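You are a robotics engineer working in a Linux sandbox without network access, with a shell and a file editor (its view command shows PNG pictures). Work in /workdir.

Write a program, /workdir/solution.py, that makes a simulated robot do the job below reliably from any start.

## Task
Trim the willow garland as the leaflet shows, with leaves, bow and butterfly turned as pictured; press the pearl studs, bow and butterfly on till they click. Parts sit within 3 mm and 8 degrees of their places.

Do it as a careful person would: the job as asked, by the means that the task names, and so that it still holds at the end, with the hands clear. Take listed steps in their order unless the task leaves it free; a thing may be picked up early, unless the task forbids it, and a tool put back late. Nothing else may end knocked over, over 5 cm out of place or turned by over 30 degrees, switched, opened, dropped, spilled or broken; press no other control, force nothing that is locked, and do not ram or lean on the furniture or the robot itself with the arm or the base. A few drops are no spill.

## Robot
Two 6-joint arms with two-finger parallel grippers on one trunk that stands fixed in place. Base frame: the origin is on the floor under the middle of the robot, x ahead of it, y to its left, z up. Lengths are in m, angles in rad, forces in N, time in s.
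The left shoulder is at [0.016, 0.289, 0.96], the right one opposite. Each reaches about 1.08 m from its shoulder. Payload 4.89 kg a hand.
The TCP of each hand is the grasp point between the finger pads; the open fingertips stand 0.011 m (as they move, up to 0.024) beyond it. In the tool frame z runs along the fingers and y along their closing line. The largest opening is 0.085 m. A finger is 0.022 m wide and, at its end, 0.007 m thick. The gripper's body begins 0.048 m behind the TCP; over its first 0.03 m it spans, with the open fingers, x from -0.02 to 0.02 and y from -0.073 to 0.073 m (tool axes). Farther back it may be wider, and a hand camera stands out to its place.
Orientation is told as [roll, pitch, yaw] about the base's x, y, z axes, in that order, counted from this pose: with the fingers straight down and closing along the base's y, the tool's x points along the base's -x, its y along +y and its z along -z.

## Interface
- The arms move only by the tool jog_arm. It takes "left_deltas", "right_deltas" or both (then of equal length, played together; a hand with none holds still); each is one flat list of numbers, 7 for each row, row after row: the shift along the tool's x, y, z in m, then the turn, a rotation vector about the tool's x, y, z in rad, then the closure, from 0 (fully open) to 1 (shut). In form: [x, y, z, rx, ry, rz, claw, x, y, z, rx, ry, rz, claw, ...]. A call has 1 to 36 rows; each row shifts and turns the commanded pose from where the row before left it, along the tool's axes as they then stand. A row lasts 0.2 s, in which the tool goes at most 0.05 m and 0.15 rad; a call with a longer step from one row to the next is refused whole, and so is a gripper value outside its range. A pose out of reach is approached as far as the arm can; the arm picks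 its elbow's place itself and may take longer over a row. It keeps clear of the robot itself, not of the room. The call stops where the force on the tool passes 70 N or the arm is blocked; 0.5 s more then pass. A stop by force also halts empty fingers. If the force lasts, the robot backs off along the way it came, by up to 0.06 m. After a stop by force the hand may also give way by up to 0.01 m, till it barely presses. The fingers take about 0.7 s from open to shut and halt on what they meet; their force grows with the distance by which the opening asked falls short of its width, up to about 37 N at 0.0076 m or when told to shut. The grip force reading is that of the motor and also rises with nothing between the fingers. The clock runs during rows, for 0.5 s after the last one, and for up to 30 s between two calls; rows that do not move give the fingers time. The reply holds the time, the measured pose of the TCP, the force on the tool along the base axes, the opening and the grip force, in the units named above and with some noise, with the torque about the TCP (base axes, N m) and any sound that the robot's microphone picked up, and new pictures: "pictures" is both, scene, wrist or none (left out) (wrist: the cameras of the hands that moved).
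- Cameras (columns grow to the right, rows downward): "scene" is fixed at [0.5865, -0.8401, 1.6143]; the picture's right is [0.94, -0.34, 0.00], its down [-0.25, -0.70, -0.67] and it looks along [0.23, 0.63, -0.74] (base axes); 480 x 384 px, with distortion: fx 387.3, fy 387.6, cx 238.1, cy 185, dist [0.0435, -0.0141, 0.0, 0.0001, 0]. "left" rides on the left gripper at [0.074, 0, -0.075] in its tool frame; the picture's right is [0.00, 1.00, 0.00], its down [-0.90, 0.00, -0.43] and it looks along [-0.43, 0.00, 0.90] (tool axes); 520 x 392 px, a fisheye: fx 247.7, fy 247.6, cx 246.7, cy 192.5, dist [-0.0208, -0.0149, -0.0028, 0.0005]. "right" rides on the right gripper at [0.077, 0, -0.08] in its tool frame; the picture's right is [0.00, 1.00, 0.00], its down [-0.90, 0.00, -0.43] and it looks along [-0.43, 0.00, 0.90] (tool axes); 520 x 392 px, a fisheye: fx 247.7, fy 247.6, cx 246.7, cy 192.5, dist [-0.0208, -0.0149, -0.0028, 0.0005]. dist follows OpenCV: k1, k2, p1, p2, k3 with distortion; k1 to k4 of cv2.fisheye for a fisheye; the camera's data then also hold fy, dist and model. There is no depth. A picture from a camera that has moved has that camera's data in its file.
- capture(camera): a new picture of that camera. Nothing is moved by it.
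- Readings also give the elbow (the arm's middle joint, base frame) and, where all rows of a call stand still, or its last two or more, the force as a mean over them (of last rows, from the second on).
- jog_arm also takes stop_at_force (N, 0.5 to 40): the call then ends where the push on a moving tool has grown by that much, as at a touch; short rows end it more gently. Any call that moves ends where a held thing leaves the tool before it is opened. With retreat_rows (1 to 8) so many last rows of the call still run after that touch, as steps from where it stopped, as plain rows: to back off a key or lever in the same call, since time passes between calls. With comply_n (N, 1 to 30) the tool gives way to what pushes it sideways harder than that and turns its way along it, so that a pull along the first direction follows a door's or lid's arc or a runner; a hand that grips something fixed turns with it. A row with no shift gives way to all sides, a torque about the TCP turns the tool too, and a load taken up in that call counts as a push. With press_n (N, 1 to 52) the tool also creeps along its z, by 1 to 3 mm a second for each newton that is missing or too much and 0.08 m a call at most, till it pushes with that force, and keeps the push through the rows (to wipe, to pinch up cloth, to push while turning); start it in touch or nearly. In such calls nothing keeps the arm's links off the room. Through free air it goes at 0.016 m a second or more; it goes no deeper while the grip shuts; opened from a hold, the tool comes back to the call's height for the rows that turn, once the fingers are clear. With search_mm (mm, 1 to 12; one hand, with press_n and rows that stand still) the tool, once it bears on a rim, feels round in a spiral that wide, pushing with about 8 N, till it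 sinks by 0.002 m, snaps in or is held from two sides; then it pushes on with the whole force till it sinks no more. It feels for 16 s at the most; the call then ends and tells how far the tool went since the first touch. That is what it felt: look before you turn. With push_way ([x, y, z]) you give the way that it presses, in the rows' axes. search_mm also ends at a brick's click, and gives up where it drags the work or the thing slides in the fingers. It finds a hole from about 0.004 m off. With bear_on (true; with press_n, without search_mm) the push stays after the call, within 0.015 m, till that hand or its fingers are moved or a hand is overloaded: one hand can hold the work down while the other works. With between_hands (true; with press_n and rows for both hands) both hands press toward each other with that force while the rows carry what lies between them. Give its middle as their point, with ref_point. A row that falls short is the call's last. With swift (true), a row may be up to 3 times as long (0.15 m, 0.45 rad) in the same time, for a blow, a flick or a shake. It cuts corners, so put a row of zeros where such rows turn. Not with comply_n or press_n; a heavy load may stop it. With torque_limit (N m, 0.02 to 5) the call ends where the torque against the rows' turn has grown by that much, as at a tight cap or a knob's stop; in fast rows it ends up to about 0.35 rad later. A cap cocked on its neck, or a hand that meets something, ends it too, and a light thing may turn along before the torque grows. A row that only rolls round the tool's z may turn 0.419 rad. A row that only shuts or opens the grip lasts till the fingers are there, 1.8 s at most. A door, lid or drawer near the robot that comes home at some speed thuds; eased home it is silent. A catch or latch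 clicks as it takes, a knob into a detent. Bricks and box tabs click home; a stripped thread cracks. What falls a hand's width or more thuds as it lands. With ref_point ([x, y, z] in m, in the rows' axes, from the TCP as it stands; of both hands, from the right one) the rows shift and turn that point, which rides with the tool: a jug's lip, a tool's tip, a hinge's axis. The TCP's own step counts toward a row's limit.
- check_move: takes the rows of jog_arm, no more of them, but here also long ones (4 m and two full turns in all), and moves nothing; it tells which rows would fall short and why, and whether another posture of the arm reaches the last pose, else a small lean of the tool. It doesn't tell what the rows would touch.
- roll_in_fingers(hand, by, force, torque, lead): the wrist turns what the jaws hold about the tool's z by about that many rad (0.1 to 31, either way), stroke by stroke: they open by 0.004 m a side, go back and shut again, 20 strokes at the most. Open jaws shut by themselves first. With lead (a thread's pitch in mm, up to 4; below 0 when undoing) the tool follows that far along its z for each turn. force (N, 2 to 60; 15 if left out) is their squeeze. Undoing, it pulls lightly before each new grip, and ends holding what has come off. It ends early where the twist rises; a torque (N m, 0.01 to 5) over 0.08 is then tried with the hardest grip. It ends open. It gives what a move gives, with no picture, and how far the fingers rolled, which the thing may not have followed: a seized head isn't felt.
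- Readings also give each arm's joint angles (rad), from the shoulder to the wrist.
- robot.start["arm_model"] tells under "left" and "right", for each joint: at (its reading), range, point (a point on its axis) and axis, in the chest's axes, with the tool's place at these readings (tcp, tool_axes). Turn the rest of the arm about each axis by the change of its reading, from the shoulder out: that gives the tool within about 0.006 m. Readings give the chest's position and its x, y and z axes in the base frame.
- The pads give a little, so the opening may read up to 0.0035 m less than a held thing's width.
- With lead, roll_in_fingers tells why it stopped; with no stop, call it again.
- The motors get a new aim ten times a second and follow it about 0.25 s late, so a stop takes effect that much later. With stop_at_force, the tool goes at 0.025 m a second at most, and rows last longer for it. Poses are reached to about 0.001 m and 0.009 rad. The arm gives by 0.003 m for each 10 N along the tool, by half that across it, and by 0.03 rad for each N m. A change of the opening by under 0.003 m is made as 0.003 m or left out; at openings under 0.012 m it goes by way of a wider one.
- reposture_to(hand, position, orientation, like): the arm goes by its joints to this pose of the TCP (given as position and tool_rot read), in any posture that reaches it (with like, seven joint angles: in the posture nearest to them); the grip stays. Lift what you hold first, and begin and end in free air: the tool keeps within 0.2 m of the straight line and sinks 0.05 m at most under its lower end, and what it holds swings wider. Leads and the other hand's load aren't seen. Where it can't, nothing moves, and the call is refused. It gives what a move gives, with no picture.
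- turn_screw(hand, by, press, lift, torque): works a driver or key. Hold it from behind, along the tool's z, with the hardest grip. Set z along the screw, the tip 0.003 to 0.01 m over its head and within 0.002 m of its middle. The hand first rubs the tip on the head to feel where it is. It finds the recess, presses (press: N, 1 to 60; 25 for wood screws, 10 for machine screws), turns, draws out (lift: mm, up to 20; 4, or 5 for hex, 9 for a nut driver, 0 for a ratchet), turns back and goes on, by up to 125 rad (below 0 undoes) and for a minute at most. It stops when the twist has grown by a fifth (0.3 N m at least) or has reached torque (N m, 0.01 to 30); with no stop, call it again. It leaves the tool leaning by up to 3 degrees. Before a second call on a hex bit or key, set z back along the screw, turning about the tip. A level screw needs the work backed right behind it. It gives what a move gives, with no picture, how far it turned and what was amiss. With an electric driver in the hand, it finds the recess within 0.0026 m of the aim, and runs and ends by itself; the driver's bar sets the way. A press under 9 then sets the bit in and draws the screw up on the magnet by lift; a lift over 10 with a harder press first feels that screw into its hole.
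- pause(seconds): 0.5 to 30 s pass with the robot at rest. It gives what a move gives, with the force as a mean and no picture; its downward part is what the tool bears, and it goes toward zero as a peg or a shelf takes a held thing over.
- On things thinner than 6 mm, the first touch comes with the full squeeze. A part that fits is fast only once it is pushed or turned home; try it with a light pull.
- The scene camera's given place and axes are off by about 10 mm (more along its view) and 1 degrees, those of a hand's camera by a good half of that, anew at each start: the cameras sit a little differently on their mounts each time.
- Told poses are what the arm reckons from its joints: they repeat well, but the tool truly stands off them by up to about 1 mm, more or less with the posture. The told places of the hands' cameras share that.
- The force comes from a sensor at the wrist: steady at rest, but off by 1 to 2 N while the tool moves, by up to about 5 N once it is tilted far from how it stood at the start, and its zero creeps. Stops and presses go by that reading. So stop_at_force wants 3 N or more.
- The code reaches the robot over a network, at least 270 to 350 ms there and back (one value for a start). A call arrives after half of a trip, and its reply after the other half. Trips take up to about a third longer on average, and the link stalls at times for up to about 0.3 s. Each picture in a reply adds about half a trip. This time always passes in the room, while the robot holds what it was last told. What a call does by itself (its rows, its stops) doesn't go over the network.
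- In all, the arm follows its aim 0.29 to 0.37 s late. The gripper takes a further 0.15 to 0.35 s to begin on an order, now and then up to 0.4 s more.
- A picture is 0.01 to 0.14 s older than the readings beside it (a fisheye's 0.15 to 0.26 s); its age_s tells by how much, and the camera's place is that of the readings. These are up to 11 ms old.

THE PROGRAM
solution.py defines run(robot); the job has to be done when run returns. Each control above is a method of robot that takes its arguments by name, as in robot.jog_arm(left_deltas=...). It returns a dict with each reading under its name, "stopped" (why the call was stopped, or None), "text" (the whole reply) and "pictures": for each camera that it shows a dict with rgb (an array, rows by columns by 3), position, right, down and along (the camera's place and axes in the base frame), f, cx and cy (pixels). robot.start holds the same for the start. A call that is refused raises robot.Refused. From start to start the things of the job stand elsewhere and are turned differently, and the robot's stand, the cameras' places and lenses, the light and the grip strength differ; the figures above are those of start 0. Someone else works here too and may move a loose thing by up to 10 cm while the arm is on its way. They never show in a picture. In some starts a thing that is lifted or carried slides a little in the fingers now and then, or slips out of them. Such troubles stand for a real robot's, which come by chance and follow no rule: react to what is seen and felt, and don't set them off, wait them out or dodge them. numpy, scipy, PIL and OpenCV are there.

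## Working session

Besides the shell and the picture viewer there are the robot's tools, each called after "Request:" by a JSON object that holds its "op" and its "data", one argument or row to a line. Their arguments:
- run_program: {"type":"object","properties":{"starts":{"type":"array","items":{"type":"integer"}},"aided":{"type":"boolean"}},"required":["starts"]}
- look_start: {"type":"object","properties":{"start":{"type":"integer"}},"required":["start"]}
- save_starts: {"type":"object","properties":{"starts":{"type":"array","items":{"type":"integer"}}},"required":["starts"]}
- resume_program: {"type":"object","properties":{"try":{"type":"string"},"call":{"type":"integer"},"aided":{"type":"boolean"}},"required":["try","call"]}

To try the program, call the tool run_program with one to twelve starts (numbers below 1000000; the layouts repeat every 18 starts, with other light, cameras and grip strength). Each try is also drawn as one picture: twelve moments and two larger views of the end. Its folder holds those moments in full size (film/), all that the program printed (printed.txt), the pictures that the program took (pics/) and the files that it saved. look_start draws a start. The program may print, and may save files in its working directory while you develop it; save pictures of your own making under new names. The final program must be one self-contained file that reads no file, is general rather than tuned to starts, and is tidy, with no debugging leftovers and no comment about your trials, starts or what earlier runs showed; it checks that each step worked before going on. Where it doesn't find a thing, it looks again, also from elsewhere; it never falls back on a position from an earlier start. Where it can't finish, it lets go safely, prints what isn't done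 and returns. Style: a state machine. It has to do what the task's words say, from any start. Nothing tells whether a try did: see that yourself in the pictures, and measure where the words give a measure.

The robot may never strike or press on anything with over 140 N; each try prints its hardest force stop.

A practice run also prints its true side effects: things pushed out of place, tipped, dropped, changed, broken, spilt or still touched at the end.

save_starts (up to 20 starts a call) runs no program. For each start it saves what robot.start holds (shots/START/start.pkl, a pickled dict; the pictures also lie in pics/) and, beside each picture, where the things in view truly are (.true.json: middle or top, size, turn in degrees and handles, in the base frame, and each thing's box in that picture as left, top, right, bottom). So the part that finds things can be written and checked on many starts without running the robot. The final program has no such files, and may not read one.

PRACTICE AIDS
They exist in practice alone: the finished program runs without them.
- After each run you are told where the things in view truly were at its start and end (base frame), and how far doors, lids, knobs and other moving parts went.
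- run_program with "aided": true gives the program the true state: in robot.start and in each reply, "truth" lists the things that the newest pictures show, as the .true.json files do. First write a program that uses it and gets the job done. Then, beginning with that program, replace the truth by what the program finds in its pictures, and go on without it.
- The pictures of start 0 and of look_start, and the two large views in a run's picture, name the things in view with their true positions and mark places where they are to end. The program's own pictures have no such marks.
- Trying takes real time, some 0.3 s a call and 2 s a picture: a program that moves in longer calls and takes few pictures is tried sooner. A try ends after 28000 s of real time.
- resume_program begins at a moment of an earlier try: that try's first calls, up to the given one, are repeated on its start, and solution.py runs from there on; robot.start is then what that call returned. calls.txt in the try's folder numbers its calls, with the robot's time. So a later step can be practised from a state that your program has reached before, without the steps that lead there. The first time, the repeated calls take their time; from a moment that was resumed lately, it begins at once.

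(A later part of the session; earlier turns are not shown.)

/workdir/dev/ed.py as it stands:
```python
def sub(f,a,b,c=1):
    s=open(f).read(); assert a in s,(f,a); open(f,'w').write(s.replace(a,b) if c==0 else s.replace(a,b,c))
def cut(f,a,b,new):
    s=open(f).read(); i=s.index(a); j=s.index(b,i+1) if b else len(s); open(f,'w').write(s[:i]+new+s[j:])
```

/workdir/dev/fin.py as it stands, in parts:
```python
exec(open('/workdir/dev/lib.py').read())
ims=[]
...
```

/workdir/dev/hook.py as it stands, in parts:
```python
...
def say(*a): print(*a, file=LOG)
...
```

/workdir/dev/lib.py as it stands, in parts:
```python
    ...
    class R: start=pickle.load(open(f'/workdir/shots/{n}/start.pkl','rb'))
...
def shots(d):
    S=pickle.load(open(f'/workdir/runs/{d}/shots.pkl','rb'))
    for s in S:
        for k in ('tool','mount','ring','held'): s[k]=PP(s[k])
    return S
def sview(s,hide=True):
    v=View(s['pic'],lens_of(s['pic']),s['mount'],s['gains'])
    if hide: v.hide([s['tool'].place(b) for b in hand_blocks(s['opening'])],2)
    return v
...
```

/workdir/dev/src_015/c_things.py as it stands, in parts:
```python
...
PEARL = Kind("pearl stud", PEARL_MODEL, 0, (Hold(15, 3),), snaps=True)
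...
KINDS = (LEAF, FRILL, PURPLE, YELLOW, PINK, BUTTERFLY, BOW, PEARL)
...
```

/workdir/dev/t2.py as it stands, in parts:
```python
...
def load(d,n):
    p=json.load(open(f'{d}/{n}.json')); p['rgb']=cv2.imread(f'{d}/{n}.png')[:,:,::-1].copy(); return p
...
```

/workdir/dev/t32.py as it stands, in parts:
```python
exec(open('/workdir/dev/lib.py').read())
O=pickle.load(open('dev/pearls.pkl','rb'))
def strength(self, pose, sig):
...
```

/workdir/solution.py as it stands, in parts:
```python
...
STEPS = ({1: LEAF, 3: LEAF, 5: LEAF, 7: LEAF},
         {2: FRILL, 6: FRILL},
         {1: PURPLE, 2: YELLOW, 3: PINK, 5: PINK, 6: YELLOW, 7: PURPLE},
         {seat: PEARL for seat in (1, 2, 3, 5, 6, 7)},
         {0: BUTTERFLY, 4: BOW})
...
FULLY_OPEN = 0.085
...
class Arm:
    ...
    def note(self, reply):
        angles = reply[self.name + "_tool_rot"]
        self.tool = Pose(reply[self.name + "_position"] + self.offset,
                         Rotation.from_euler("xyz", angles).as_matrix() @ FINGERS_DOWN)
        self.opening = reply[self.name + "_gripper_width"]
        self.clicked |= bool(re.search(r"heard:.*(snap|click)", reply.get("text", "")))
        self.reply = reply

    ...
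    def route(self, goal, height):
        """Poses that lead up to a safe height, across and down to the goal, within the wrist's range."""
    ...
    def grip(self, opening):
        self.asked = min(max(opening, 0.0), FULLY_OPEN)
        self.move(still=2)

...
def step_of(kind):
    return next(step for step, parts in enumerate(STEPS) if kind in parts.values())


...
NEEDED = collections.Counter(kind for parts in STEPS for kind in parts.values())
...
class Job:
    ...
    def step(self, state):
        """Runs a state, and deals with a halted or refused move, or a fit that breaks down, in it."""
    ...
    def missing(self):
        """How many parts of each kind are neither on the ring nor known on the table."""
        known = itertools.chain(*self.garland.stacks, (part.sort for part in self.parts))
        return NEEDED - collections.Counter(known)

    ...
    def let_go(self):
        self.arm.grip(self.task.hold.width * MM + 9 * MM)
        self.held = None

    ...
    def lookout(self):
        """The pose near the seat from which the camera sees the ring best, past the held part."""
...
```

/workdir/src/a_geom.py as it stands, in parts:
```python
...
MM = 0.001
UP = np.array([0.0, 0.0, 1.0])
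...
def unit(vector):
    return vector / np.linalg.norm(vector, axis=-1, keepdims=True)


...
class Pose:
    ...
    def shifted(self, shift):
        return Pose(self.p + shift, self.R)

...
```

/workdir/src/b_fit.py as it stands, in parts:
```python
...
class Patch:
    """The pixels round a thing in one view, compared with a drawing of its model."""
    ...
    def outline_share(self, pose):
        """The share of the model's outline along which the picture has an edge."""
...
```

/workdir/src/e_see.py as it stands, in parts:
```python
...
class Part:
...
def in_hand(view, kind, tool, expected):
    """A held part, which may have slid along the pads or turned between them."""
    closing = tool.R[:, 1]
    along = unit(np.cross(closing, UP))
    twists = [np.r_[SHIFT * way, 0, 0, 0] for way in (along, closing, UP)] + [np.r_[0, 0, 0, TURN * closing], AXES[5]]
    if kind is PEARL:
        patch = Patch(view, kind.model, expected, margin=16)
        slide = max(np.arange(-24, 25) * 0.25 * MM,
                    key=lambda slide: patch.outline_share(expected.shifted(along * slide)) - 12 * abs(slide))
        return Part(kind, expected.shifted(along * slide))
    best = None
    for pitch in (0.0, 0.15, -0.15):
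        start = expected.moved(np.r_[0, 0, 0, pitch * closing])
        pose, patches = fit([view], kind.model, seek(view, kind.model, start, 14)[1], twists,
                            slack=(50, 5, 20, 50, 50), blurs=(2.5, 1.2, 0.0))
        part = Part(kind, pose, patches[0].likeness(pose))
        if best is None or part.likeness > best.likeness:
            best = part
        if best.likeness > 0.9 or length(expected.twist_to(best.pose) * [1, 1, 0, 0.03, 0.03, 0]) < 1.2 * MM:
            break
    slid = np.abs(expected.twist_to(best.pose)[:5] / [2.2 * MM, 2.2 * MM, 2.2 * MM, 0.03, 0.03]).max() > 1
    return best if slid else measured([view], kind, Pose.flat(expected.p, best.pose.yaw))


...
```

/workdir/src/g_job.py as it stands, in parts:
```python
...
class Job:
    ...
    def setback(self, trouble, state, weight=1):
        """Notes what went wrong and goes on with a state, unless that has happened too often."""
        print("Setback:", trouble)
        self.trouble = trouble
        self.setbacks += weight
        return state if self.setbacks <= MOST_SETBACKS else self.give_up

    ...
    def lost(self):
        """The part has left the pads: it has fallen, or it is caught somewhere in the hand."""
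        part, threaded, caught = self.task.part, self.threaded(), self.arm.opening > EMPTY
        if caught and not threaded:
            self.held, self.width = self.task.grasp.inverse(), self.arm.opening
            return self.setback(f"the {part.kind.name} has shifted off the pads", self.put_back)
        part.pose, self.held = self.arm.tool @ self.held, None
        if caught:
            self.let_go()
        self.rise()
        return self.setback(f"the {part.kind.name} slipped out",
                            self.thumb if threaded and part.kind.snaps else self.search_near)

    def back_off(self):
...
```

View /workdir/v/a.png

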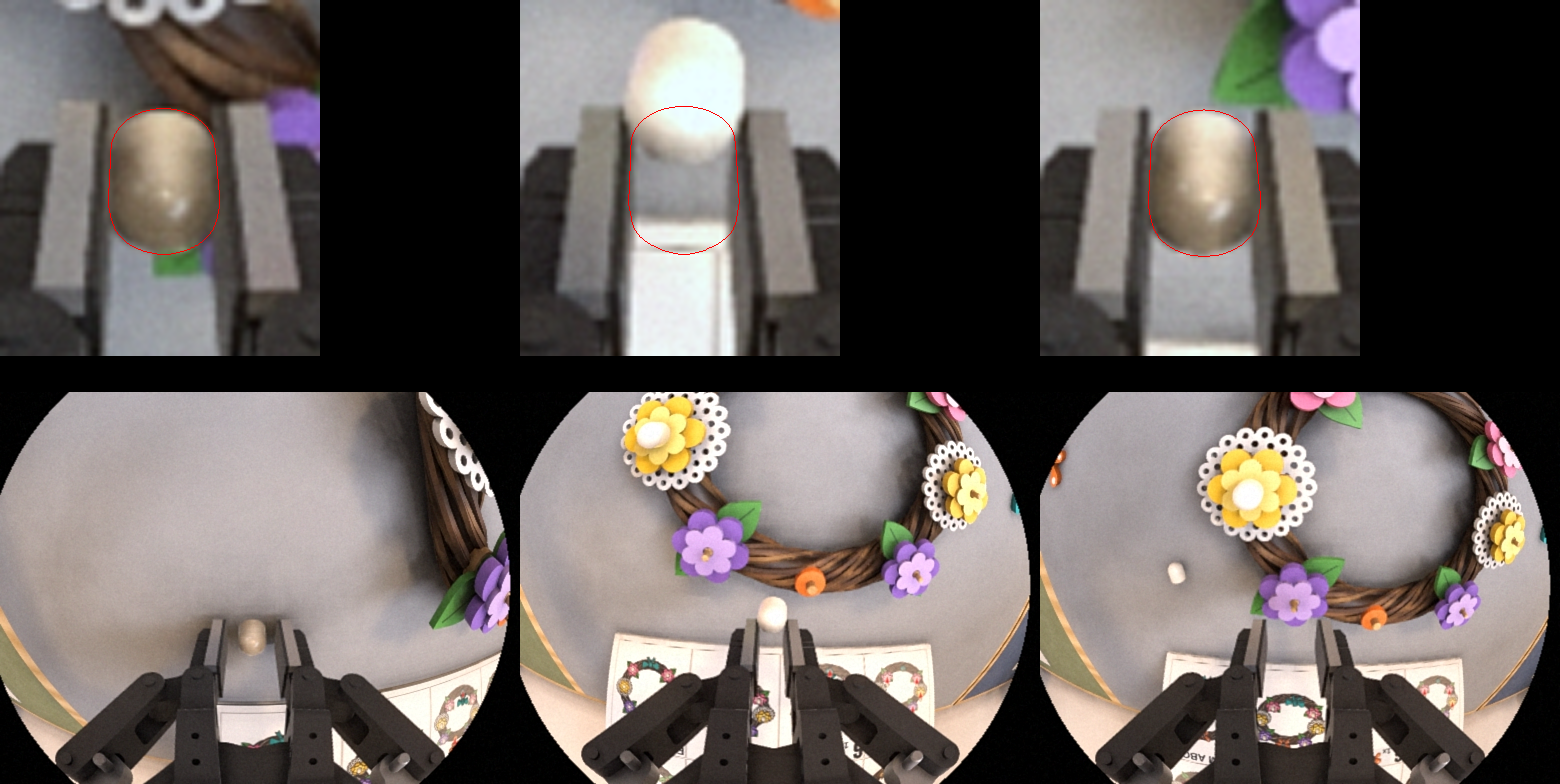

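```bash
cd /workdir; cat > /tmp/e1.py <<'EOF'
exec(open('/workdir/dev/ed.py').read())
cut('src/e_see.py','''        patch = Patch(view, kind.model, expected, margin=16)''','''    best = None
    for pitch''','''        patch = Patch(view, kind.model, expected, margin=40)
        slide = max(np.arange(-56, 57) * 0.3 * MM,
                    key=lambda slide: patch.outline_share(expected.shifted(along * slide)) - 12 * abs(slide))
        return Part(kind, expected.shifted(along * slide))
''')
sub('src/g_job.py','''        return self.setback(f"the {part.kind.name} slipped out",
                            self.thumb if threaded and part.kind.snaps else self.search_near)
''','''        return self.setback(f"the {part.kind.name} slipped out", self.verify if threaded else self.search_near)
''')
EOF
python /tmp/e1.py; cat > /tmp/e3.py <<'EOF'
exec(open('/workdir/dev/lib.py').read())
X=[]; SC=[]; t0=time.time()
L=[(o['run'],o['i'],o['s']) for o in pickle.load(open('dev/pearls.pkl','rb'))]
for d in sorted(os.listdir('runs')):
    if d[:3] in ('015','016'):
        L+=[(d,i,s) for i,s in enumerate(shots(d)) if s['state']=='carry' and s['task']['kind']==KINDS.index(PEARL)]
for d,i,s in L:
    v=sview(s); P=s['tool']@s['held']; along=unit(np.cross(s['tool'].R[:,1],UP)); Q=in_hand(v,PEARL,s['tool'],P).pose
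    x=(Q.p-P.p)@along/MM; X.append(x); sc=Patch(v,PEARL.model,P,margin=40).outline_share(Q); SC.append(sc)
    if abs(x)>1.3 or sc<0.5: print(d,i,round(x,2),round(sc,2))
print(len(X),np.median(X),np.percentile(SC,[0,1,5,50]),(time.time()-t0)/len(X))
EOF
python /tmp/e3.py; cat dev/scen1.py
```

```text
010_start43 107 -0.3 0.48
014_start62 77 0.0 0.49
014_start62 99 -3.0 0.81
014_start63 103 0.0 0.47
014_start70 119 -0.3 0.49
015_start71 77 -0.9 0.5
016_start1003 103 -0.3 0.48
016_start1007 85 -6.0 0.42
016_start1013 91 0.3 0.49
270 0.0 [0.419 0.482 0.51  0.717] 0.17960640059577093


import random
TESTS, NOW = None, None
def SCENARIO(j, state):
    global TESTS, NOW, RNG
    name = state.__name__
    if TESTS is None:
        RNG = random.Random(int(abs(j.arms[0].tool.p[0] * 1e5)) + int(j.arms[0].view.rgb.sum()) % 1000)
        rest = [("flip", YELLOW), ("flip", LEAF), ("flip", FRILL), ("ring", LEAF), ("ring", PINK), ("ring", FRILL), ("ring", BUTTERFLY), ("ring", BOW), ("ring", PURPLE), ("ring", PEARL)]
        RNG.shuffle(rest)
        TESTS = [("table", PEARL), ("ring", PEARL)] + rest[:6]
    if name == "give_up" and NOW:
        say("@@ FAILED", NOW[0], NOW[1].name, j.trouble)
        if j.held: j.let_go()
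        j.parts[:] = [p for p in j.parts if not p.views]
        for k, n in j.missing().items(): NEEDED[k] -= n
        j.setbacks = 0; NOW = None
        return j.choose
    if name == "survey" and NOW and j.surveys >= 1:
        j.surveys = 0; j.trouble = "not found"; return j.give_up
    if name == "choose":
        strays = [p for p in j.parts if p.views]
        if strays:
            p = strays[0]
            if any(j.garland.bears(p.pose, s) for s in range(8)): j.trouble = "on a peg"; return j.give_up
            t = (j.planner.righting(p) or j.planner.moving(p)) if p.kind.upright else j.planner.moving(p, next(s for st in STEPS for s in st if st[s] is p.kind))
            if not t: j.trouble = "no plan"; return j.give_up
            j.task = t; j.use(t.arm); return j.approach
        if NOW and j.missing(): return j.survey
        if NOW: say("@@ OK", NOW[0], NOW[1].name)
        j.setbacks = 0; NOW = None; j.surveys = 0
        while TESTS:
            how, kind = TESTS.pop(0)
            P = [p for p in j.parts if p.kind is kind]; RNG.shuffle(P); t = None
            for p in P:
                if how == "flip":
                    q = Part(dataclasses.replace(kind, topple=108, holds=(kind.holds[1],) if kind is YELLOW else kind.holds if kind is LEAF else (Hold(76, 1.0, range(0, 360, 20)),)), p.pose)
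                    j.parts.remove(p); t = j.planner.righting(q); j.parts.append(p)
                    if t: t.part = p
                else:
                    t = cheapest(j.planner.liftable(p, p.pose, kind.holds[:1], (0, 8)))
                    if t: t.spot = p.pose.p
                if t: break
            if t:
                NOW = [how, kind, True]; say("@@ TEST", how, kind.name); j.task = t; j.use(t.arm); return j.approach
        return j.finish
    if name == "set_down" and NOW and NOW[2]:
        NOW[2] = False; arm = j.arm
        if NOW[0] == "flip":
            j.setbacks = 1; return j.set_down()
        if NOW[0] == "table": spot = next(j.planner.free_spots(j.task.part))
        else:
            a = RNG.uniform(0, 2 * math.pi); spot = j.garland.pose.p + (RING_RADIUS + RNG.uniform(-0.025, 0.025)) * heading(a)
        b = arm.posture(Pose(spot, attitude(0)))[0]
        j.go(arm.within_reach(Pose(np.r_[spot[:2], j.travel_height], attitude(b, 0.3 if NOW[0] == "table" else 0.0))))
        arm.grip(arm.opening + 0.02); arm.grip(0.0)
        return j.lost
    return j.step(state)
```

```bash
cd /workdir; cat > /tmp/e3.py <<'EOF'
exec(open('/workdir/dev/lib.py').read())
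s=shots('016_start1007')[85]; v=sview(s); P=s['tool']@s['held']; along=unit(np.cross(s['tool'].R[:,1],UP))
pt=Patch(v,PEARL.model,P,margin=45)
for z in (4,0,-4,-8): print(z,np.round([pt.outline_share(P.shifted(along*x*MM+UP*z*MM)) for x in np.arange(-22,-4,1.0)],2))
EOF
python /tmp/e3.py
```

```text
4 [0.3  0.26 0.24 0.33 0.48 0.44 0.32 0.28 0.26 0.26 0.32 0.41 0.42 0.31 0.22 0.25 0.28 0.27]
0 [0.41 0.41 0.38 0.35 0.34 0.34 0.42 0.51 0.43 0.29 0.25 0.23 0.22 0.23 0.27 0.35 0.42 0.37]
-4 [0.3  0.32 0.37 0.41 0.42 0.39 0.38 0.38 0.41 0.5  0.53 0.41 0.26 0.21 0.2  0.19 0.21 0.22]
-8 [0.27 0.3  0.3  0.3  0.34 0.38 0.4  0.4  0.39 0.38 0.39 0.42 0.52 0.56 0.42 0.25 0.2  0.18]
```

```bash
cd /workdir; cat > /tmp/e1.py <<'EOF'
exec(open('/workdir/dev/ed.py').read())
cut('src/e_see.py','''        patch = Patch(view, kind.model, expected, margin=40)''','''    best = None
    for pitch''','''        patch = Patch(view, kind.model, expected, margin=20)
        poses = {slide: expected.shifted(along * slide * MM) for slide in np.arange(-28, 29) / 4}
        return max((Part(kind, pose, 0.1 + patch.outline_share(pose) - 0.02 * abs(slide))
                    for slide, pose in poses.items()), key=lambda part: part.likeness)
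''')
EOF
python /tmp/e1.py; cat > /tmp/e3.py <<'EOF'
exec(open('/workdir/dev/lib.py').read())
L=[(o['run'],o['i'],o['s']) for o in pickle.load(open('dev/pearls.pkl','rb'))]
for d in sorted(os.listdir('runs')):
    if d[:3] in ('015','016'):
        L+=[(d,i,s) for i,s in enumerate(shots(d)) if s['state']=='carry' and s['task']['kind']==KINDS.index(PEARL)]
for d,i,s in L:
    v=sview(s); P=s['tool']@s['held']; along=unit(np.cross(s['tool'].R[:,1],UP)); Q=in_hand(v,PEARL,s['tool'],P)
    x=(Q.pose.p-P.p)@along/MM
    if abs(x)>1.3 or Q.likeness<0.58: print(d,i,round(x,2),round(Q.likeness,2))
EOF
python /tmp/e3.py
cat > dev/scen2.py <<'EOF'


import random
PLAN = None
def SCENARIO(j, state):
    """The whole job, with some parts let fall on the way; a part that cannot be recovered is written off."""
    global PLAN, RNG, NOW, COUNT
    name = state.__name__
    if PLAN is None:
        RNG = random.Random(int(abs(j.arms[0].tool.p[0] * 1e5)) + int(j.arms[0].view.rgb.sum()) % 1000)
        PLAN = {RNG.randrange(0, 4), RNG.randrange(4, 8), RNG.randrange(8, 12), RNG.randrange(12, 15), RNG.randrange(15, 18), RNG.randrange(18, 20)}; NOW = None
    done = sum(map(len, j.garland.stacks))
    if name == "choose" and NOW and not j.missing() and not any(p.views for p in j.parts):
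        say("@@ OK", NOW.name); NOW = None
    if name == "survey" and NOW and j.setbacks >= 5: j.trouble = "(cut short) " + j.trouble; name = "give_up"
    if name == "give_up" and NOW:
        say("@@ FAILED", NOW.name, j.trouble)
        if j.held: j.let_go()
        j.parts[:] = [p for p in j.parts if not p.views]
        for k, n in j.missing().items():
            for _ in range(n):
                NEEDED[k] -= 1; st = STEPS[step_of(k)]
                seat = next(s for s in st if st[s] is k and k not in j.garland.stacks[s])
                for later in STEPS[step_of(k):]:
                    q = later.pop(seat, None)
                    if q and later is not st:
                        NEEDED[q] -= 1; spare = [p for p in j.parts if p.kind is q]
        j.setbacks = 0; NOW = None
        return j.choose
    if name == "carry" and done in PLAN and not NOW:
        PLAN.discard(done); arm = j.arm; NOW = j.task.part.kind
        rows = arm.rows(arm.route(j.lookout(), j.travel_height), 0.047); k = RNG.randrange(1, len(rows) + 1)
        say("@@ TEST", NOW.name, k, len(rows))
        rows = (rows + [[0.0] * 6] * 3)[:k + 3]
        claw = [1.0] * k + [1 - (arm.opening + 0.012) / FULLY_OPEN] * 3
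        arm.note(arm.robot.jog_arm(**{arm.name + "_deltas": [float(x) for r, c in zip(rows, claw) for x in (*r, c)]})); arm.aim = arm.tool
        arm.grip(arm.opening + 0.012); arm.grip(0.0)
        return j.lost
    return j.step(state)
EOF
cat src/*.py dev/hook.py dev/scen2.py > solution.py; python -c "import solution"; rm -rf __pycache__
```

```text
010_start43 107 0.0 0.57
014_start62 99 -3.0 0.85
014_start63 103 0.0 0.57
016_start1003 103 -0.25 0.58
016_start1007 85 -5.75 0.4
```

```bash
cd /workdir; ls; cat dev/scen2.py; cat dev/hook.py; cat dev/build.sh; wc -l src/*.py
```

```text
dev
pics
runs
shots
solution.py
src
start0
trace.txt
v


import random
PLAN = None
def SCENARIO(j, state):
    """The whole job, with some parts let fall on the way; a part that cannot be recovered is written off."""
    global PLAN, RNG, NOW, COUNT
    name = state.__name__
    if PLAN is None:
        RNG = random.Random(int(abs(j.arms[0].tool.p[0] * 1e5)) + int(j.arms[0].view.rgb.sum()) % 1000)
        PLAN = {RNG.randrange(0, 4), RNG.randrange(4, 8), RNG.randrange(8, 12), RNG.randrange(12, 15), RNG.randrange(15, 18), RNG.randrange(18, 20)}; NOW = None
    done = sum(map(len, j.garland.stacks))
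    if name == "choose" and NOW and not j.missing() and not any(p.views for p in j.parts):
        say("@@ OK", NOW.name); NOW = None
    if name == "survey" and NOW and j.setbacks >= 5: j.trouble = "(cut short) " + j.trouble; name = "give_up"
    if name == "give_up" and NOW:
        say("@@ FAILED", NOW.name, j.trouble)
        if j.held: j.let_go()
        j.parts[:] = [p for p in j.parts if not p.views]
        for k, n in j.missing().items():
            for _ in range(n):
                NEEDED[k] -= 1; st = STEPS[step_of(k)]
                seat = next(s for s in st if st[s] is k and k not in j.garland.stacks[s])
                for later in STEPS[step_of(k):]:
                    q = later.pop(seat, None)
                    if q and later is not st:
                        NEEDED[q] -= 1; spare = [p for p in j.parts if p.kind is q]
        j.setbacks = 0; NOW = None
        return j.choose
    if name == "carry" and done in PLAN and not NOW:
        PLAN.discard(done); arm = j.arm; NOW = j.task.part.kind
        rows = arm.rows(arm.route(j.lookout(), j.travel_height), 0.047); k = RNG.randrange(1, len(rows) + 1)
        say("@@ TEST", NOW.name, k, len(rows))
        rows = (rows + [[0.0] * 6] * 3)[:k + 3]
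        claw = [1.0] * k + [1 - (arm.opening + 0.012) / FULLY_OPEN] * 3
        arm.note(arm.robot.jog_arm(**{arm.name + "_deltas": [float(x) for r, c in zip(rows, claw) for x in (*r, c)]})); arm.aim = arm.tool
        arm.grip(arm.opening + 0.012); arm.grip(0.0)
        return j.lost
    return j.step(state)


import pickle, time, traceback
LOG = open("trace.txt", "w", buffering=1)
def say(*a): print(*a, file=LOG)
def mm(v): return "(" + ",".join("%.1f" % (1000 * x) for x in v) + ")"
def dumpP(p): return None if p is None else (p.p, p.R)
SHOTS, CALLS = [], [0]
_play, _look = Arm.play, Arm.look
def play(self, rows, **o):
    CALLS[0] += 1
    try: r = _play(self, rows, **o)
    except Halted as e:
        say("     #%d HALT" % CALLS[0], str(e)[:200], "z%.1f w%.1f" % (1000 * (self.tool.p[2] - 0.74), 1000 * self.opening), mm(self.tool.p[:2]), *re.findall(r"heard:.*", self.reply["text"])); raise
    t = self.reply["text"]
    heard = re.findall(r"heard:.*", t)
    if self.reply["stopped"] or heard or "press_n" in o or "stop_at_force" in o:
        j = JOB; h = "h%.1f %s" % (1000 * j.height(), mm((self.tool @ j.held).p[:2] - j.goal().p[:2])) if j.held else "z%.1f" % (1000 * (self.tool.p[2] - j.garland.table))
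        say("     #%d" % CALLS[0], {k: v for k, v in o.items() if k != "push_way"}, h, "w%.1f" % (1000 * self.opening), "F", np.round(self.reply[self.name + "_ft_force"]).tolist(), re.sub(r"stopped in row \d+ \(\w+ hand\): |; the commanded.*", "", self.reply["stopped"] or "").replace("the force on the tool changed by as much as was asked", "touch").replace("it sank and bears again, or is held from two sides", "sank")[:130], *heard)
    return r
def look(self, *g):
    v = _look(self, *g); j = JOB; t = j.task
    SHOTS.append(dict(state=STATE, hand=self.name, pic=self.reply["pictures"].get(self.name), tool=dumpP(self.tool), mount=dumpP(self.mount), gains=self.gains, opening=self.opening, t=self.reply["time"],
                      ring=dumpP(j.garland.pose), stacks=[[KINDS.index(k) for k in s] for s in j.garland.stacks], held=dumpP(j.held),
                      task=t and dict(kind=(KINDS+FALLEN).index(t.part.kind), pose=dumpP(t.part.pose), seat=t.seat, yaw=t.yaw, tilt=t.tilt, spin=t.spin)))
    return v
Arm.play, Arm.look = play, look
_measured, _follow = measured, Garland.follow
def measured(views, kind, pose, *a):
    p = _measured(views, kind, pose, *a)
    if STATE in ("approach", "descend", "verify"):
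        say("     s%d fit %.2f" % (len(SHOTS) - 1, p.likeness), mm((p.pose.p - pose.p)[:2]), "%.1fdeg" % math.degrees(wrap(p.pose.yaw - pose.yaw)))
    return p
def follow(self, view, *a, **k):
    old = self.pose; r = _follow(self, view, *a, **k)
    say("     s%d ring" % (len(SHOTS) - 1), r, len(self.in_sight(view, self.pose)), mm((self.pose.p - old.p)[:2]), "%.1fdeg" % math.degrees(wrap(self.pose.yaw - old.yaw)))
    return r
Garland.follow = follow
_in_hand = in_hand
def in_hand(view, kind, tool, P):
    Q = _in_hand(view, kind, tool, P); y = tool.R[:, 1]; x = np.cross(y, UP); t = P.twist_to(Q.pose)
    say("     s%d hand %.2f x%.1f z%.1f p%.1f y%.1f" % (len(SHOTS) - 1, Q.likeness, t[:3] @ x * 1e3, t[2] * 1e3, math.degrees(t[3:] @ y), math.degrees(t[5])))
    return Q
_sought = sought
def sought(views, kind, g, *a):
    t0 = time.process_time(); F = _sought(views, kind, g, *a)
    say("     s%d-%d sought" % (len(SHOTS) - len(views), len(SHOTS) - 1), *['[%s %.2f %s z%.0f lean%.0f yaw%.0f]' % (p.kind.name, p.likeness, mm(p.pose.p[:2]), 1000 * (p.pose.p[2] - g.table), math.degrees(p.pose.lean), math.degrees(p.pose.yaw)) for p in F], "%.0fs" % (time.process_time() - t0))
    return F
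_setback = Job.setback
def setback(self, trouble, *a):
    say("  !! " + trouble[:100]); return _setback(self, trouble, *a)
Job.setback = setback
def run(robot):
    global JOB, STATE
    JOB = j = Job(robot); state = j.find_ring
    try:
        while state:
            STATE = state.__name__; t = j.task
            if STATE == "approach":
                say("== %.0fs" % max(a.reply.get("time", 0) for a in j.arms), t.arm.name, t.part.kind.name, mm(t.part.pose.p[:2]), "seat", t.seat, "yaw", t.yaw, "tilt", t.tilt, "spin", t.spin, "to %s yaw%.0f lean%.0f" % (mm(t.place.p[:2]), math.degrees(t.place.yaw), math.degrees(t.place.lean)) if t.place else "", "cost %.1f" % t.cost)
            else: say("  " + STATE)
            state = SCENARIO(j, state) if "SCENARIO" in globals() else j.step(state)
            if STATE == "calibrate": say("   ", mm(j.garland.pose.p), mm(j.arm.mount.p), [(p.kind.name[:4], round(p.likeness, 2)) for p in j.parts if p.likeness < 0.8], {k.name: n for k, n in j.missing().items()})
    except Exception:
        say(traceback.format_exc()); print(traceback.format_exc()[-400:])
    say("end %.0fs" % j.arm.reply["time"]); pickle.dump(SHOTS, open("shots.pkl", "wb"))
cd /workdir; if [ "$1" = final ]; then cat src/*.py > solution.py; else cat src/*.py dev/hook.py > solution.py; fi; python -m pyflakes solution.py 2>/dev/null | head; python -c "import solution"; rm -rf __pycache__
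   227 src/a_geom.py
   294 src/b_fit.py
   141 src/c_things.py
   221 src/d_arm.py
   423 src/e_see.py
   262 src/f_plan.py
   510 src/g_job.py
  2078 total
```

```bash
cd /workdir; cat src/g_job.py
```

```text
# ---------------------------------------------------------------- the job

# Camera places (x, y) from which the ring is sought.
RING_LOOKOUTS = ((0.72, 0.08), (0.64, 0.0), (0.78, 0.2), (0.6, 0.25), (0.8, -0.05), (0.5, 0.1))
# Views round the ring that calibrate a camera: yaw, tilt, distance, and angle off the camera's axis.
CALIBRATION_VIEWS = ((0, 0.3, 0.23, 0), (1.3, 0.3, 0.23, 0), (2.3, -0.2, 0.21, -0.1), (0, -0.15, 0.21, -0.05),
                     (-2.3, -0.2, 0.21, -0.1), (-1.3, 0.2, 0.22, -0.05))
# Rounds of camera places from which parts are sought: ahead of the ring, beside it, over the table, and tilt.
SURVEYS = ([(-0.15, y, 0.29, 0.0) for y in (0.04, 0.24, 0.44)] + [(0.0, y, 0.29, 0.15) for y in (0.44, 0.24, 0.04)],
           [(-0.19, y, 0.24, 0.1) for y in (-0.02, 0.12, 0.26, 0.4, 0.54)]
           + [(-0.05, y, 0.24, 0.0) for y in (0.54, 0.4, 0.26, 0.12, -0.02)]
           + [(0.07, y, 0.27, 0.2) for y in (0.05, 0.2, 0.35, 0.5)])
# Camera places from which one part is sought: ahead of where it was, beside it, and over the table.
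SEARCH_VIEWS = ((-0.06, -0.08, 0.25), (-0.13, 0.0, 0.26), (-0.06, 0.08, 0.25), (0.0, 0.0, 0.24))
NEEDED = collections.Counter(kind for parts in STEPS for kind in parts.values())
SHOULDER = 0.0213              # where the pegs get thicker, over their discs
EMPTY = 2 * MM                 # the opening under which shut fingers have nothing in them
MOST_SETBACKS = 12             # in a row, with no part put on
MOST_TASKS = 90                # in the whole job


class Job:
    """The state machine: each state is a method that does one thing and returns the next state."""

    def __init__(self, robot):
        self.refusal = robot.Refused
        self.arms = [Arm(robot, "right"), Arm(robot, "left")]
        self.arm = self.arms[1]
        self.garland, self.parts = Garland(), []
        self.planner = Planner(self.arms, self.garland, self.parts)
        self.seat_heights = {}
        self.rest_height = max(arm.tool.p[2] for arm in self.arms)
        self.task = self.held = self.width = self.trouble = None
        self.setbacks = self.surveys = self.tasks = 0
        self.thumbed = set()

    def step(self, state):
        """Runs a state, and deals with a halted or refused move, or a fit that breaks down, in it."""
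        try:
            return state()
        except (Halted, self.refusal, ValueError, cv2.error) as reason:
            if state in (self.give_up, self.finish):
                return self.report
            if self.held and (not self.holding() or self.threaded()):
                return self.lost
            return self.setback(f"the step was broken off ({reason})", self.back_off, 4)

    def run(self):
        state = self.find_ring
        while state:
            state = self.step(state)

    # ------------------------------------------------------------ helpers

    @property
    def travel_height(self):
        return self.garland.table + TRAVEL_HEIGHT if self.garland.pose else self.rest_height

    def go(self, pose):
        self.arm.move(*self.arm.route(pose, self.travel_height))

    def look_from(self, pose):
        return self.arm.look(*self.arm.route(pose, self.travel_height))

    def rise(self):
        self.arm.move(self.arm.aim.at_height(max(self.travel_height, self.arm.aim.p[2])))

    def park(self):
        self.go(Pose(np.r_[PARKING * [1, self.arm.side], self.rest_height], attitude(0)))

    def use(self, arm):
        """Makes an arm the working one, with the other out of its way."""
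        if arm is not self.arm:
            self.park()
            self.arm = arm
        if arm in self.seat_heights:
            self.garland.pose = self.garland.pose.at_height(self.seat_heights[arm])

    def setback(self, trouble, state, weight=1):
        """Notes what went wrong and goes on with a state, unless that has happened too often."""
        print("Setback:", trouble)
        self.trouble = trouble
        self.setbacks += weight
        return state if self.setbacks <= MOST_SETBACKS else self.give_up

    def wanted(self):
        """The first unfinished step, and the parts that it still wants by seat."""
        for step, parts in enumerate(STEPS):
            wanted = {seat: kind for seat, kind in parts.items() if kind not in self.garland.stacks[seat]}
            if wanted:
                return step, wanted
        return None, {}

    def missing(self):
        """How many parts of each kind are neither on the ring nor known on the table."""
        known = itertools.chain(*self.garland.stacks, (part.sort for part in self.parts))
        return NEEDED - collections.Counter(known)

    def enlist(self, found):
        """Adds to the known parts, keeping of each kind the likeliest, as many as are needed."""
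        fresh = [part for part in found if not any(part.matches(known, 12 * MM) for known in self.parts)]
        ranked = sorted(self.parts + fresh, key=lambda part: -part.likeness)
        self.parts.clear()
        for part in ranked:
            if self.missing()[part.sort]:
                self.parts.append(part)
        self.planner.table_points += [part.pose.p for part in fresh if part.likeness > 0.8 and not part.views]

    def goal(self):
        """Where the task's part is to be."""
        task = self.task
        if task.seat is None:
            return task.place
        return self.garland.place_on(task.seat) @ Pose.flat([0, 0, 0], math.radians(task.spin))

    def on_peg(self, height):
        """A height over the disc of the task's seat, counted from the goal instead."""
        return self.garland.pose.p[2] + height - self.goal().p[2]

    def peg_tip(self):
        return self.on_peg(seat_model(self.task.seat, ()).height)

    def threaded(self):
        """Whether the held part may be on its peg, so that raising it would lift the ring."""
        return (self.task.seat is not None and self.height() < self.peg_tip()
                and length(((self.arm.tool @ self.held).p - self.goal().p)[:2]) < 10 * MM)

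    def tool_for(self, above):
        """The tool's pose that has the held part so far above its goal."""
        return self.goal().shifted(UP * above) @ self.held.inverse()

    def height(self):
        """How far the held part is above its goal."""
        return (self.arm.tool @ self.held).p[2] - self.goal().p[2]

    def holding(self):
        return abs(self.arm.opening - self.width) < 2.5 * MM

    def let_go(self):
        self.arm.grip(self.task.hold.width * MM + 9 * MM)
        self.held = None

    def measure_held(self, view):
        """Measures the part in the fingers, then hides it in the view; tells whether it was seen."""
        kind, tool = self.task.part.kind, self.arm.tool
        part = in_hand(view, kind, tool, tool @ self.held)
        if part.likeness > 0.5:
            self.held = tool.inverse() @ part.pose
        view.hide([(tool @ self.held).place(kind.model.hull)], 4)
        return part.likeness > 0.5

    # ------------------------------------------------------------ states: looking

    def find_ring(self):
        for arm in self.arms:
            self.use(arm)
            for x, y in RING_LOOKOUTS:
                view = self.look_from(arm.camera_at([x, y * arm.side, self.rest_height + 0.04]))
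                self.garland.pose = self.garland.discover(view)
                if self.garland.pose:
                    return self.calibrate
        self.trouble = "the ring was not found"
        return self.give_up

    def calibrate(self):
        """Finds how the working arm's camera truly sits, from views all round the ring."""
        arm, middle = self.arm, self.garland.pose.p
        bearing = arm.posture(Pose(middle, attitude(0)))[0]
        views = [self.look_from(arm.aimed_at(middle, bearing + yaw, tilt, distance + 0.01 * self.setbacks, aside))
                 for yaw, tilt, distance, aside in CALIBRATION_VIEWS]
        found = calibrated(self.garland, views)
        if found is None:
            self.garland.pose = next(filter(None, map(self.garland.discover, views[::-1])), self.garland.pose)
            return self.setback("the views of the ring disagree", self.calibrate)
        arm.mount, self.garland.pose = found
        self.seat_heights[arm] = self.garland.pose.p[2]
        self.planner.table_points += [seat_on(self.garland.pose, seat).p for seat in range(8)]
        self.enlist(standing(self.scan(SURVEYS[0]), KINDS, self.garland))
        waiting = [other for other in self.arms if other not in self.seat_heights]
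        if waiting:
            self.use(waiting[0])
        return self.calibrate if waiting else self.choose

    def scan(self, places):
        """Takes views of the working arm's side of the table."""
        arm, ring = self.arm, self.garland.pose
        arm.asked = FULLY_OPEN
        views = [self.look_from(arm.camera_at(ring.place([x, y * arm.side, z - SEAT_HEIGHT]), ring.yaw, tilt))
                 for x, y, z, tilt in places]
        self.planner.table_views += views
        return views

    def seek_out(self, views, kind):
        """Enlists the missing parts of a kind that some views show, however they lie."""
        found = sought(views, kind, self.garland, self.parts, self.missing()[kind])
        self.enlist(found)
        return found

    def survey(self):
        """Looks the whole table over again for what is missing; once work has begun, that may have fallen."""
        self.surveys += 1
        for arm in sorted(self.arms, key=lambda arm: arm is not self.arm):
            if self.missing():
                self.use(arm)
                views = self.scan(SURVEYS[self.surveys % len(SURVEYS)])
                for kind in self.missing() if self.task else ():
                    self.seek_out(views, kind)
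                self.enlist(standing(views, self.missing(), self.garland))
        return self.choose

    def search_near(self):
        """Looks for the task's part round where it was last known."""
        arm, part = self.arm, self.task.part
        if part in self.parts:
            self.parts.remove(part)
        arm.asked = FULLY_OPEN
        middle = np.r_[part.pose.p[:2], self.garland.table]
        bearing = arm.posture(Pose(middle, attitude(0)))[0]
        views = [self.look_from(arm.camera_at(middle + turn(UP * bearing) @ offset, bearing, 0.1))
                 for offset in SEARCH_VIEWS]
        self.planner.table_views += views
        self.garland.follow(max(views, key=lambda view: len(self.garland.in_sight(view, self.garland.pose))))
        for found in self.seek_out(views, part.sort):
            found.shifted = part.shifted and not found.views
        return self.survey if self.missing()[part.sort] else self.choose

    def choose(self):
        step, wanted = self.wanted()
        if not wanted:
            return self.finish
        if self.missing() and not self.surveys:
            return self.survey
        self.tasks += 1
        if self.tasks > MOST_TASKS:
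            self.trouble = "the job is not getting on"
            return self.give_up
        task = self.planner.next_task(step, wanted, self.arm)
        if task is None:
            self.parts[:] = [part for part in self.parts if part.sort not in wanted.values()]
            names = " or ".join(dict.fromkeys(kind.name for kind in wanted.values()))
            return self.setback(f"no {names} was found within reach", self.survey, 4)
        self.task, self.width = task, task.hold.width * MM
        self.use(task.arm)
        self.arm.clicked = False
        if task.seat is not None and self.garland.bears(task.part.pose, task.seat):
            return self.judge if task.part.views else self.verify
        return self.approach

    # ------------------------------------------------------------ states: taking a part

    def approach(self):
        """Goes over the part and measures it."""
        task, part = self.task, self.task.part
        self.arm.asked = min(task.hold.width * MM + SPARE_OPENING, FULLY_OPEN)
        view = self.look_from((part.pose @ task.grasp).at_height(self.travel_height))
        if part.views:
            found = measured([view], part.kind, part.pose)
            found = found if found.likeness > 0.45 else None
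        else:
            found = recognised(view, part.kind, part.pose, 15 * MM, part.kind.like_enough - 0.05)
        if found is None:
            return self.setback(f"the {part.kind.name} is not where it was", self.search_near)
        moved = length(part.pose.twist_to(found.pose) * [1, 1, 1, 0, 0, 0.03]) > 7 * MM
        part.pose = found.pose
        return self.setback(f"the {part.kind.name} has moved", self.choose) if moved else self.descend

    def descend(self):
        """Brings the open fingers down round the part, and checks that it stands between them."""
        arm, part = self.arm, self.task.part
        above, pose = arm.view, part.pose @ self.task.grasp
        before = pose.shifted(0.024 * part.pose.R[:, 2])
        arm.move(arm.within_reach(before.at_height(max(before.p[2], arm.aim.p[2] - 0.02))), before)
        if arm.feel(pose, 4 * MM, 5.0) or arm.tool.p[2] - pose.p[2] < 2.5 * MM:
            found = measured([above, arm.look()], part.kind, part.pose)
            if (found.likeness > 0.3 or not part.kind.shows_in_shade) and found.matches(part, 3 * MM):
                part.pose = found.pose
                return self.close
        return self.missed("did not come down round")

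    def missed(self, how):
        self.planner.misses.append(self.task.part.pose @ self.task.grasp)
        self.rise()
        return self.setback(f"the fingers {how} the {self.task.part.kind.name}", self.search_near, 2)

    def close(self):
        arm, task = self.arm, self.task
        pose = task.part.pose @ task.grasp
        if length((pose.p - arm.tool.p)[:2]) > 1.5 * MM or pose.p[2] < arm.tool.p[2] - 1.2 * MM:
            arm.move(pose.shifted(UP * 3 * MM), pose, step=3 * MM)
        arm.grip(0.0)
        if not self.holding():
            arm.grip(task.hold.width * MM + SPARE_OPENING)
            return self.missed("did not close on")
        held = arm.tool.inverse() @ task.part.pose
        self.held = Pose(held.p * [1, 0, 1], held.R)
        return self.set_down if task.seat is None else self.carry

    def lost(self):
        """The part has left the pads: it has fallen, or it is caught somewhere in the hand."""
        part, threaded, caught = self.task.part, self.threaded(), self.arm.opening > EMPTY
        if caught and not threaded:
            self.held, self.width = self.task.grasp.inverse(), self.arm.opening
            return self.setback(f"the {part.kind.name} has shifted off the pads", self.put_back)
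        part.pose, self.held = self.arm.tool @ self.held, None
        if caught:
            self.let_go()
        self.rise()
        return self.setback(f"the {part.kind.name} slipped out", self.verify if threaded else self.search_near)

    def back_off(self):
        """Withdraws the arm from where it was halted."""
        if self.task:
            self.planner.misses.append(self.tool_for(0.0) if self.held else self.task.part.pose @ self.task.grasp)
        self.park()
        if len(self.seat_heights) < len(self.arms):
            return self.find_ring
        return self.put_back if self.held else self.choose

    def put_back(self):
        """Takes the held part back to where it was."""
        self.task.seat, self.task.place = None, self.task.part.pose
        if not self.arm.reaches(self.tool_for(0.03)):
            self.held = self.task.grasp.inverse()
        return self.set_down

    def set_down(self):
        """Puts the held part in its place on the table."""
        part = self.task.part
        self.go(self.tool_for(15 * MM))
        if self.holding():
            self.arm.feel(self.tool_for(-1.5 * MM))
        if not self.holding():
            return self.lost
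        part.pose, part.shifted = self.goal(), True
        self.let_go()
        self.rise()
        if part.views:
            return self.setback(f"the {part.kind.name} had to be set straight", self.search_near)
        return self.search_near if self.setbacks else self.choose

    # ------------------------------------------------------------ states: putting it on

    def lookout(self):
        """The pose near the seat from which the camera sees the ring best, past the held part."""
        arm, above = self.arm, self.tool_for(0.0).at_height(self.travel_height)
        frame = turn(UP * (self.goal().yaw + math.radians(self.task.yaw)))
        body = self.held.place(self.task.part.kind.model.hull)

        def worth(pose):
            seats = self.garland.in_sight(arm.outlook(pose, [body]), self.garland.pose)
            return min(len(seats), 5) + 1.5 * (self.task.seat in seats) - 15 * length(pose.p - above.p)

        poses = [above.shifted(frame @ [ahead, aside, 0]) for ahead in (0, 0.03, 0.06, -0.04, -0.08)
                 for aside in (0, 0.04, -0.04)]
        inside = [pose for pose in poses if length((pose.p - self.garland.pose.p)[:2]) < RING_RADIUS + 0.04]
        return max(filter(arm.reaches, inside), key=worth, default=above)

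    def carry(self):
        """Brings the part over the ring and measures both."""
        view = self.look_from(self.lookout())
        if not self.holding():
            return self.lost
        seen = self.measure_held(view)
        if not self.garland.follow(view, self.task.seat):
            return self.setback("the ring is not where it was", self.refind_ring)
        slide = self.task.grasp @ self.held
        if seen and slide.lean < 0.2 and length(slide.p) < 8 * MM:
            if slide.lean < 0.09 and not self.arm.reaches(self.tool_for(0.03)):
                self.held = self.task.grasp.inverse() @ Pose.flat(slide.p, slide.yaw)
            if self.arm.reaches(self.tool_for(0.03)):
                return self.thread
            self.planner.misses.append(self.goal() @ self.task.grasp)
        return self.setback(f"the {self.task.part.kind.name} sits badly in the fingers", self.put_back)

    def refind_ring(self):
        arm, ring = self.arm, self.garland.pose
        for yaw in (0.0, 0.8, -0.8):
            view = self.look_from(arm.aimed_at(ring.p, ring.yaw + yaw, 0.0, 0.28, -0.4))
            if self.held:
                view.hide([(arm.tool @ self.held).place(self.task.part.kind.model.hull)], 4)
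            self.garland.pose = (self.garland.discover(view) or ring).at_height(ring.p[2])
            if self.garland.follow(view):
                break
        return self.carry if self.held else self.choose

    def thread(self):
        """Lowers the part over its peg, feeling for the hole where it bears on the peg's tip or shoulder."""
        arm, kind, tip = self.arm, self.task.part.kind, self.peg_tip()
        past = (tip if kind.snaps else self.on_peg(SHOULDER)) - 3 * MM
        self.go(self.tool_for(tip + 12 * MM))
        if self.holding():
            arm.settle(self.tool_for(tip + 4 * MM))
            arm.feel(self.tool_for(3.5 * MM if kind.snaps else -0.5 * MM))
        pushes = 0
        while self.holding() and self.height() > past and pushes < 5:
            arm.press(8, **{"search_mm": 4} if pushes % 2 else {})
            pushes += 1
        if not self.holding():
            return self.lost
        if self.height() > tip - 2 * MM:
            self.rise()
            return self.setback(f"the {kind.name} did not go over its peg", self.carry)
        return self.straighten if pushes > 1 and kind.pointed else self.seat

    def straighten(self):
        """Turns the part on its peg, since it may have rolled in the fingers."""
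        arm = self.arm
        for _ in range(2):
            self.measure_held(arm.look())
            part = arm.tool @ self.held
            error = wrap(self.goal().yaw - part.yaw)
            if abs(error) < 0.035 or arm.clicked:
                break
            straight = Pose(part.p, turn(UP * error) @ part.R) @ self.held.inverse()
            arm.move(straight.shifted(UP * 2.5 * MM), straight, step=2.5 * MM)
        return self.seat

    def seat(self):
        """Presses the part till it clicks, if it is one that does, and lets go."""
        arm, kind = self.arm, self.task.part.kind
        for force in (5, 16, 25, 32) if kind.snaps else ():
            if self.holding() and not arm.clicked:
                arm.press(force)
        self.task.part.pose, self.task.part.views = self.goal(), None
        self.let_go()
        return self.thumb if kind.snaps and not arm.clicked else self.verify

    def thumb(self):
        """Presses on the part's top with the shut fingertips; hard only on one that is there to be snapped on."""
        arm, task, kind = self.arm, self.task, self.task.part.kind
        top = self.goal().shifted(UP * kind.model.height) @ grasp(SHUT_TIPS, task.yaw, task.tilt)
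        self.rise()
        arm.grip(0.0)
        self.go(top.shifted(UP * (self.peg_tip() + 5 * MM)))
        arm.press(5)
        if arm.tool.p[2] > top.p[2] - 2 * MM:
            self.thumbed.add((task.seat, kind))
            for force in (25, 40) if kind.snaps else ():
                if not arm.clicked:
                    arm.press(force)
        self.rise()
        arm.grip(task.hold.width * MM + SPARE_OPENING)
        return self.verify

    def verify(self):
        """Checks from above that the part is on its seat."""
        arm, task, part = self.arm, self.task, self.task.part
        view = self.look_from((self.goal() @ task.grasp).at_height(self.travel_height))
        self.garland.follow(view, without=task.seat)
        part.pose = self.goal()
        found = recognised(view, part.kind, part.pose, 4 * MM, 0.5)
        if found and found.matches(part, 3 * MM):
            part.pose = found.pose
        elif not arm.clicked:
            return self.setback(f"the {part.kind.name} was not seen on its seat", self.search_near)
        return self.judge

    def judge(self):
        """Decides what a part that is on its peg still needs."""
        task, kind = self.task, self.task.part.kind
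        off = self.goal().twist_to(task.part.pose)
        if kind.pointed and abs(off[5]) > math.radians(4 if self.setbacks < 4 else 7):
            return self.setback(f"the {kind.name} is turned wrongly", self.align)
        if (off[2] > 3 * MM or kind.snaps) and not self.arm.clicked and (task.seat, kind) not in self.thumbed:
            return self.setback(f"the {kind.name} is not home", self.thumb)
        self.garland.stacks[task.seat] += (kind,)
        self.parts.remove(task.part)
        self.setbacks = 0
        return self.choose

    def align(self):
        """Takes hold of the part on its peg again and turns it."""
        arm, task = self.arm, self.task
        pose = task.part.pose @ task.grasp
        arm.asked = task.hold.width * MM + SPARE_OPENING
        self.go(pose.shifted(UP * 0.024))
        if arm.feel(pose, 4 * MM, 5.0) or arm.tool.p[2] - pose.p[2] < 2.5 * MM:
            arm.grip(0.0)
            if self.holding():
                arm.move(Pose(task.part.pose.p, self.goal().R) @ task.grasp, torque_limit=0.3)
            self.let_go()
        return self.verify

    # ------------------------------------------------------------ states: ending

    def give_up(self):
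        """Lets go of what is held: on its peg if it is there, or else on the table."""
        print("Giving up:", self.trouble)
        if self.held and not self.threaded():
            self.put_back()
            self.go(self.tool_for(15 * MM))
            self.arm.feel(self.tool_for(-1.5 * MM))
        if self.held:
            self.let_go()
        return self.finish

    def finish(self):
        self.park()
        return self.report

    def report(self):
        undone = [f"{kind.name} on seat {seat}" for parts in STEPS for seat, kind in parts.items()
                  if kind not in self.garland.stacks[seat]]
        print("Not done: " + ", ".join(undone) if undone else "The garland is trimmed.")


def run(robot):
    Job(robot).run()
```

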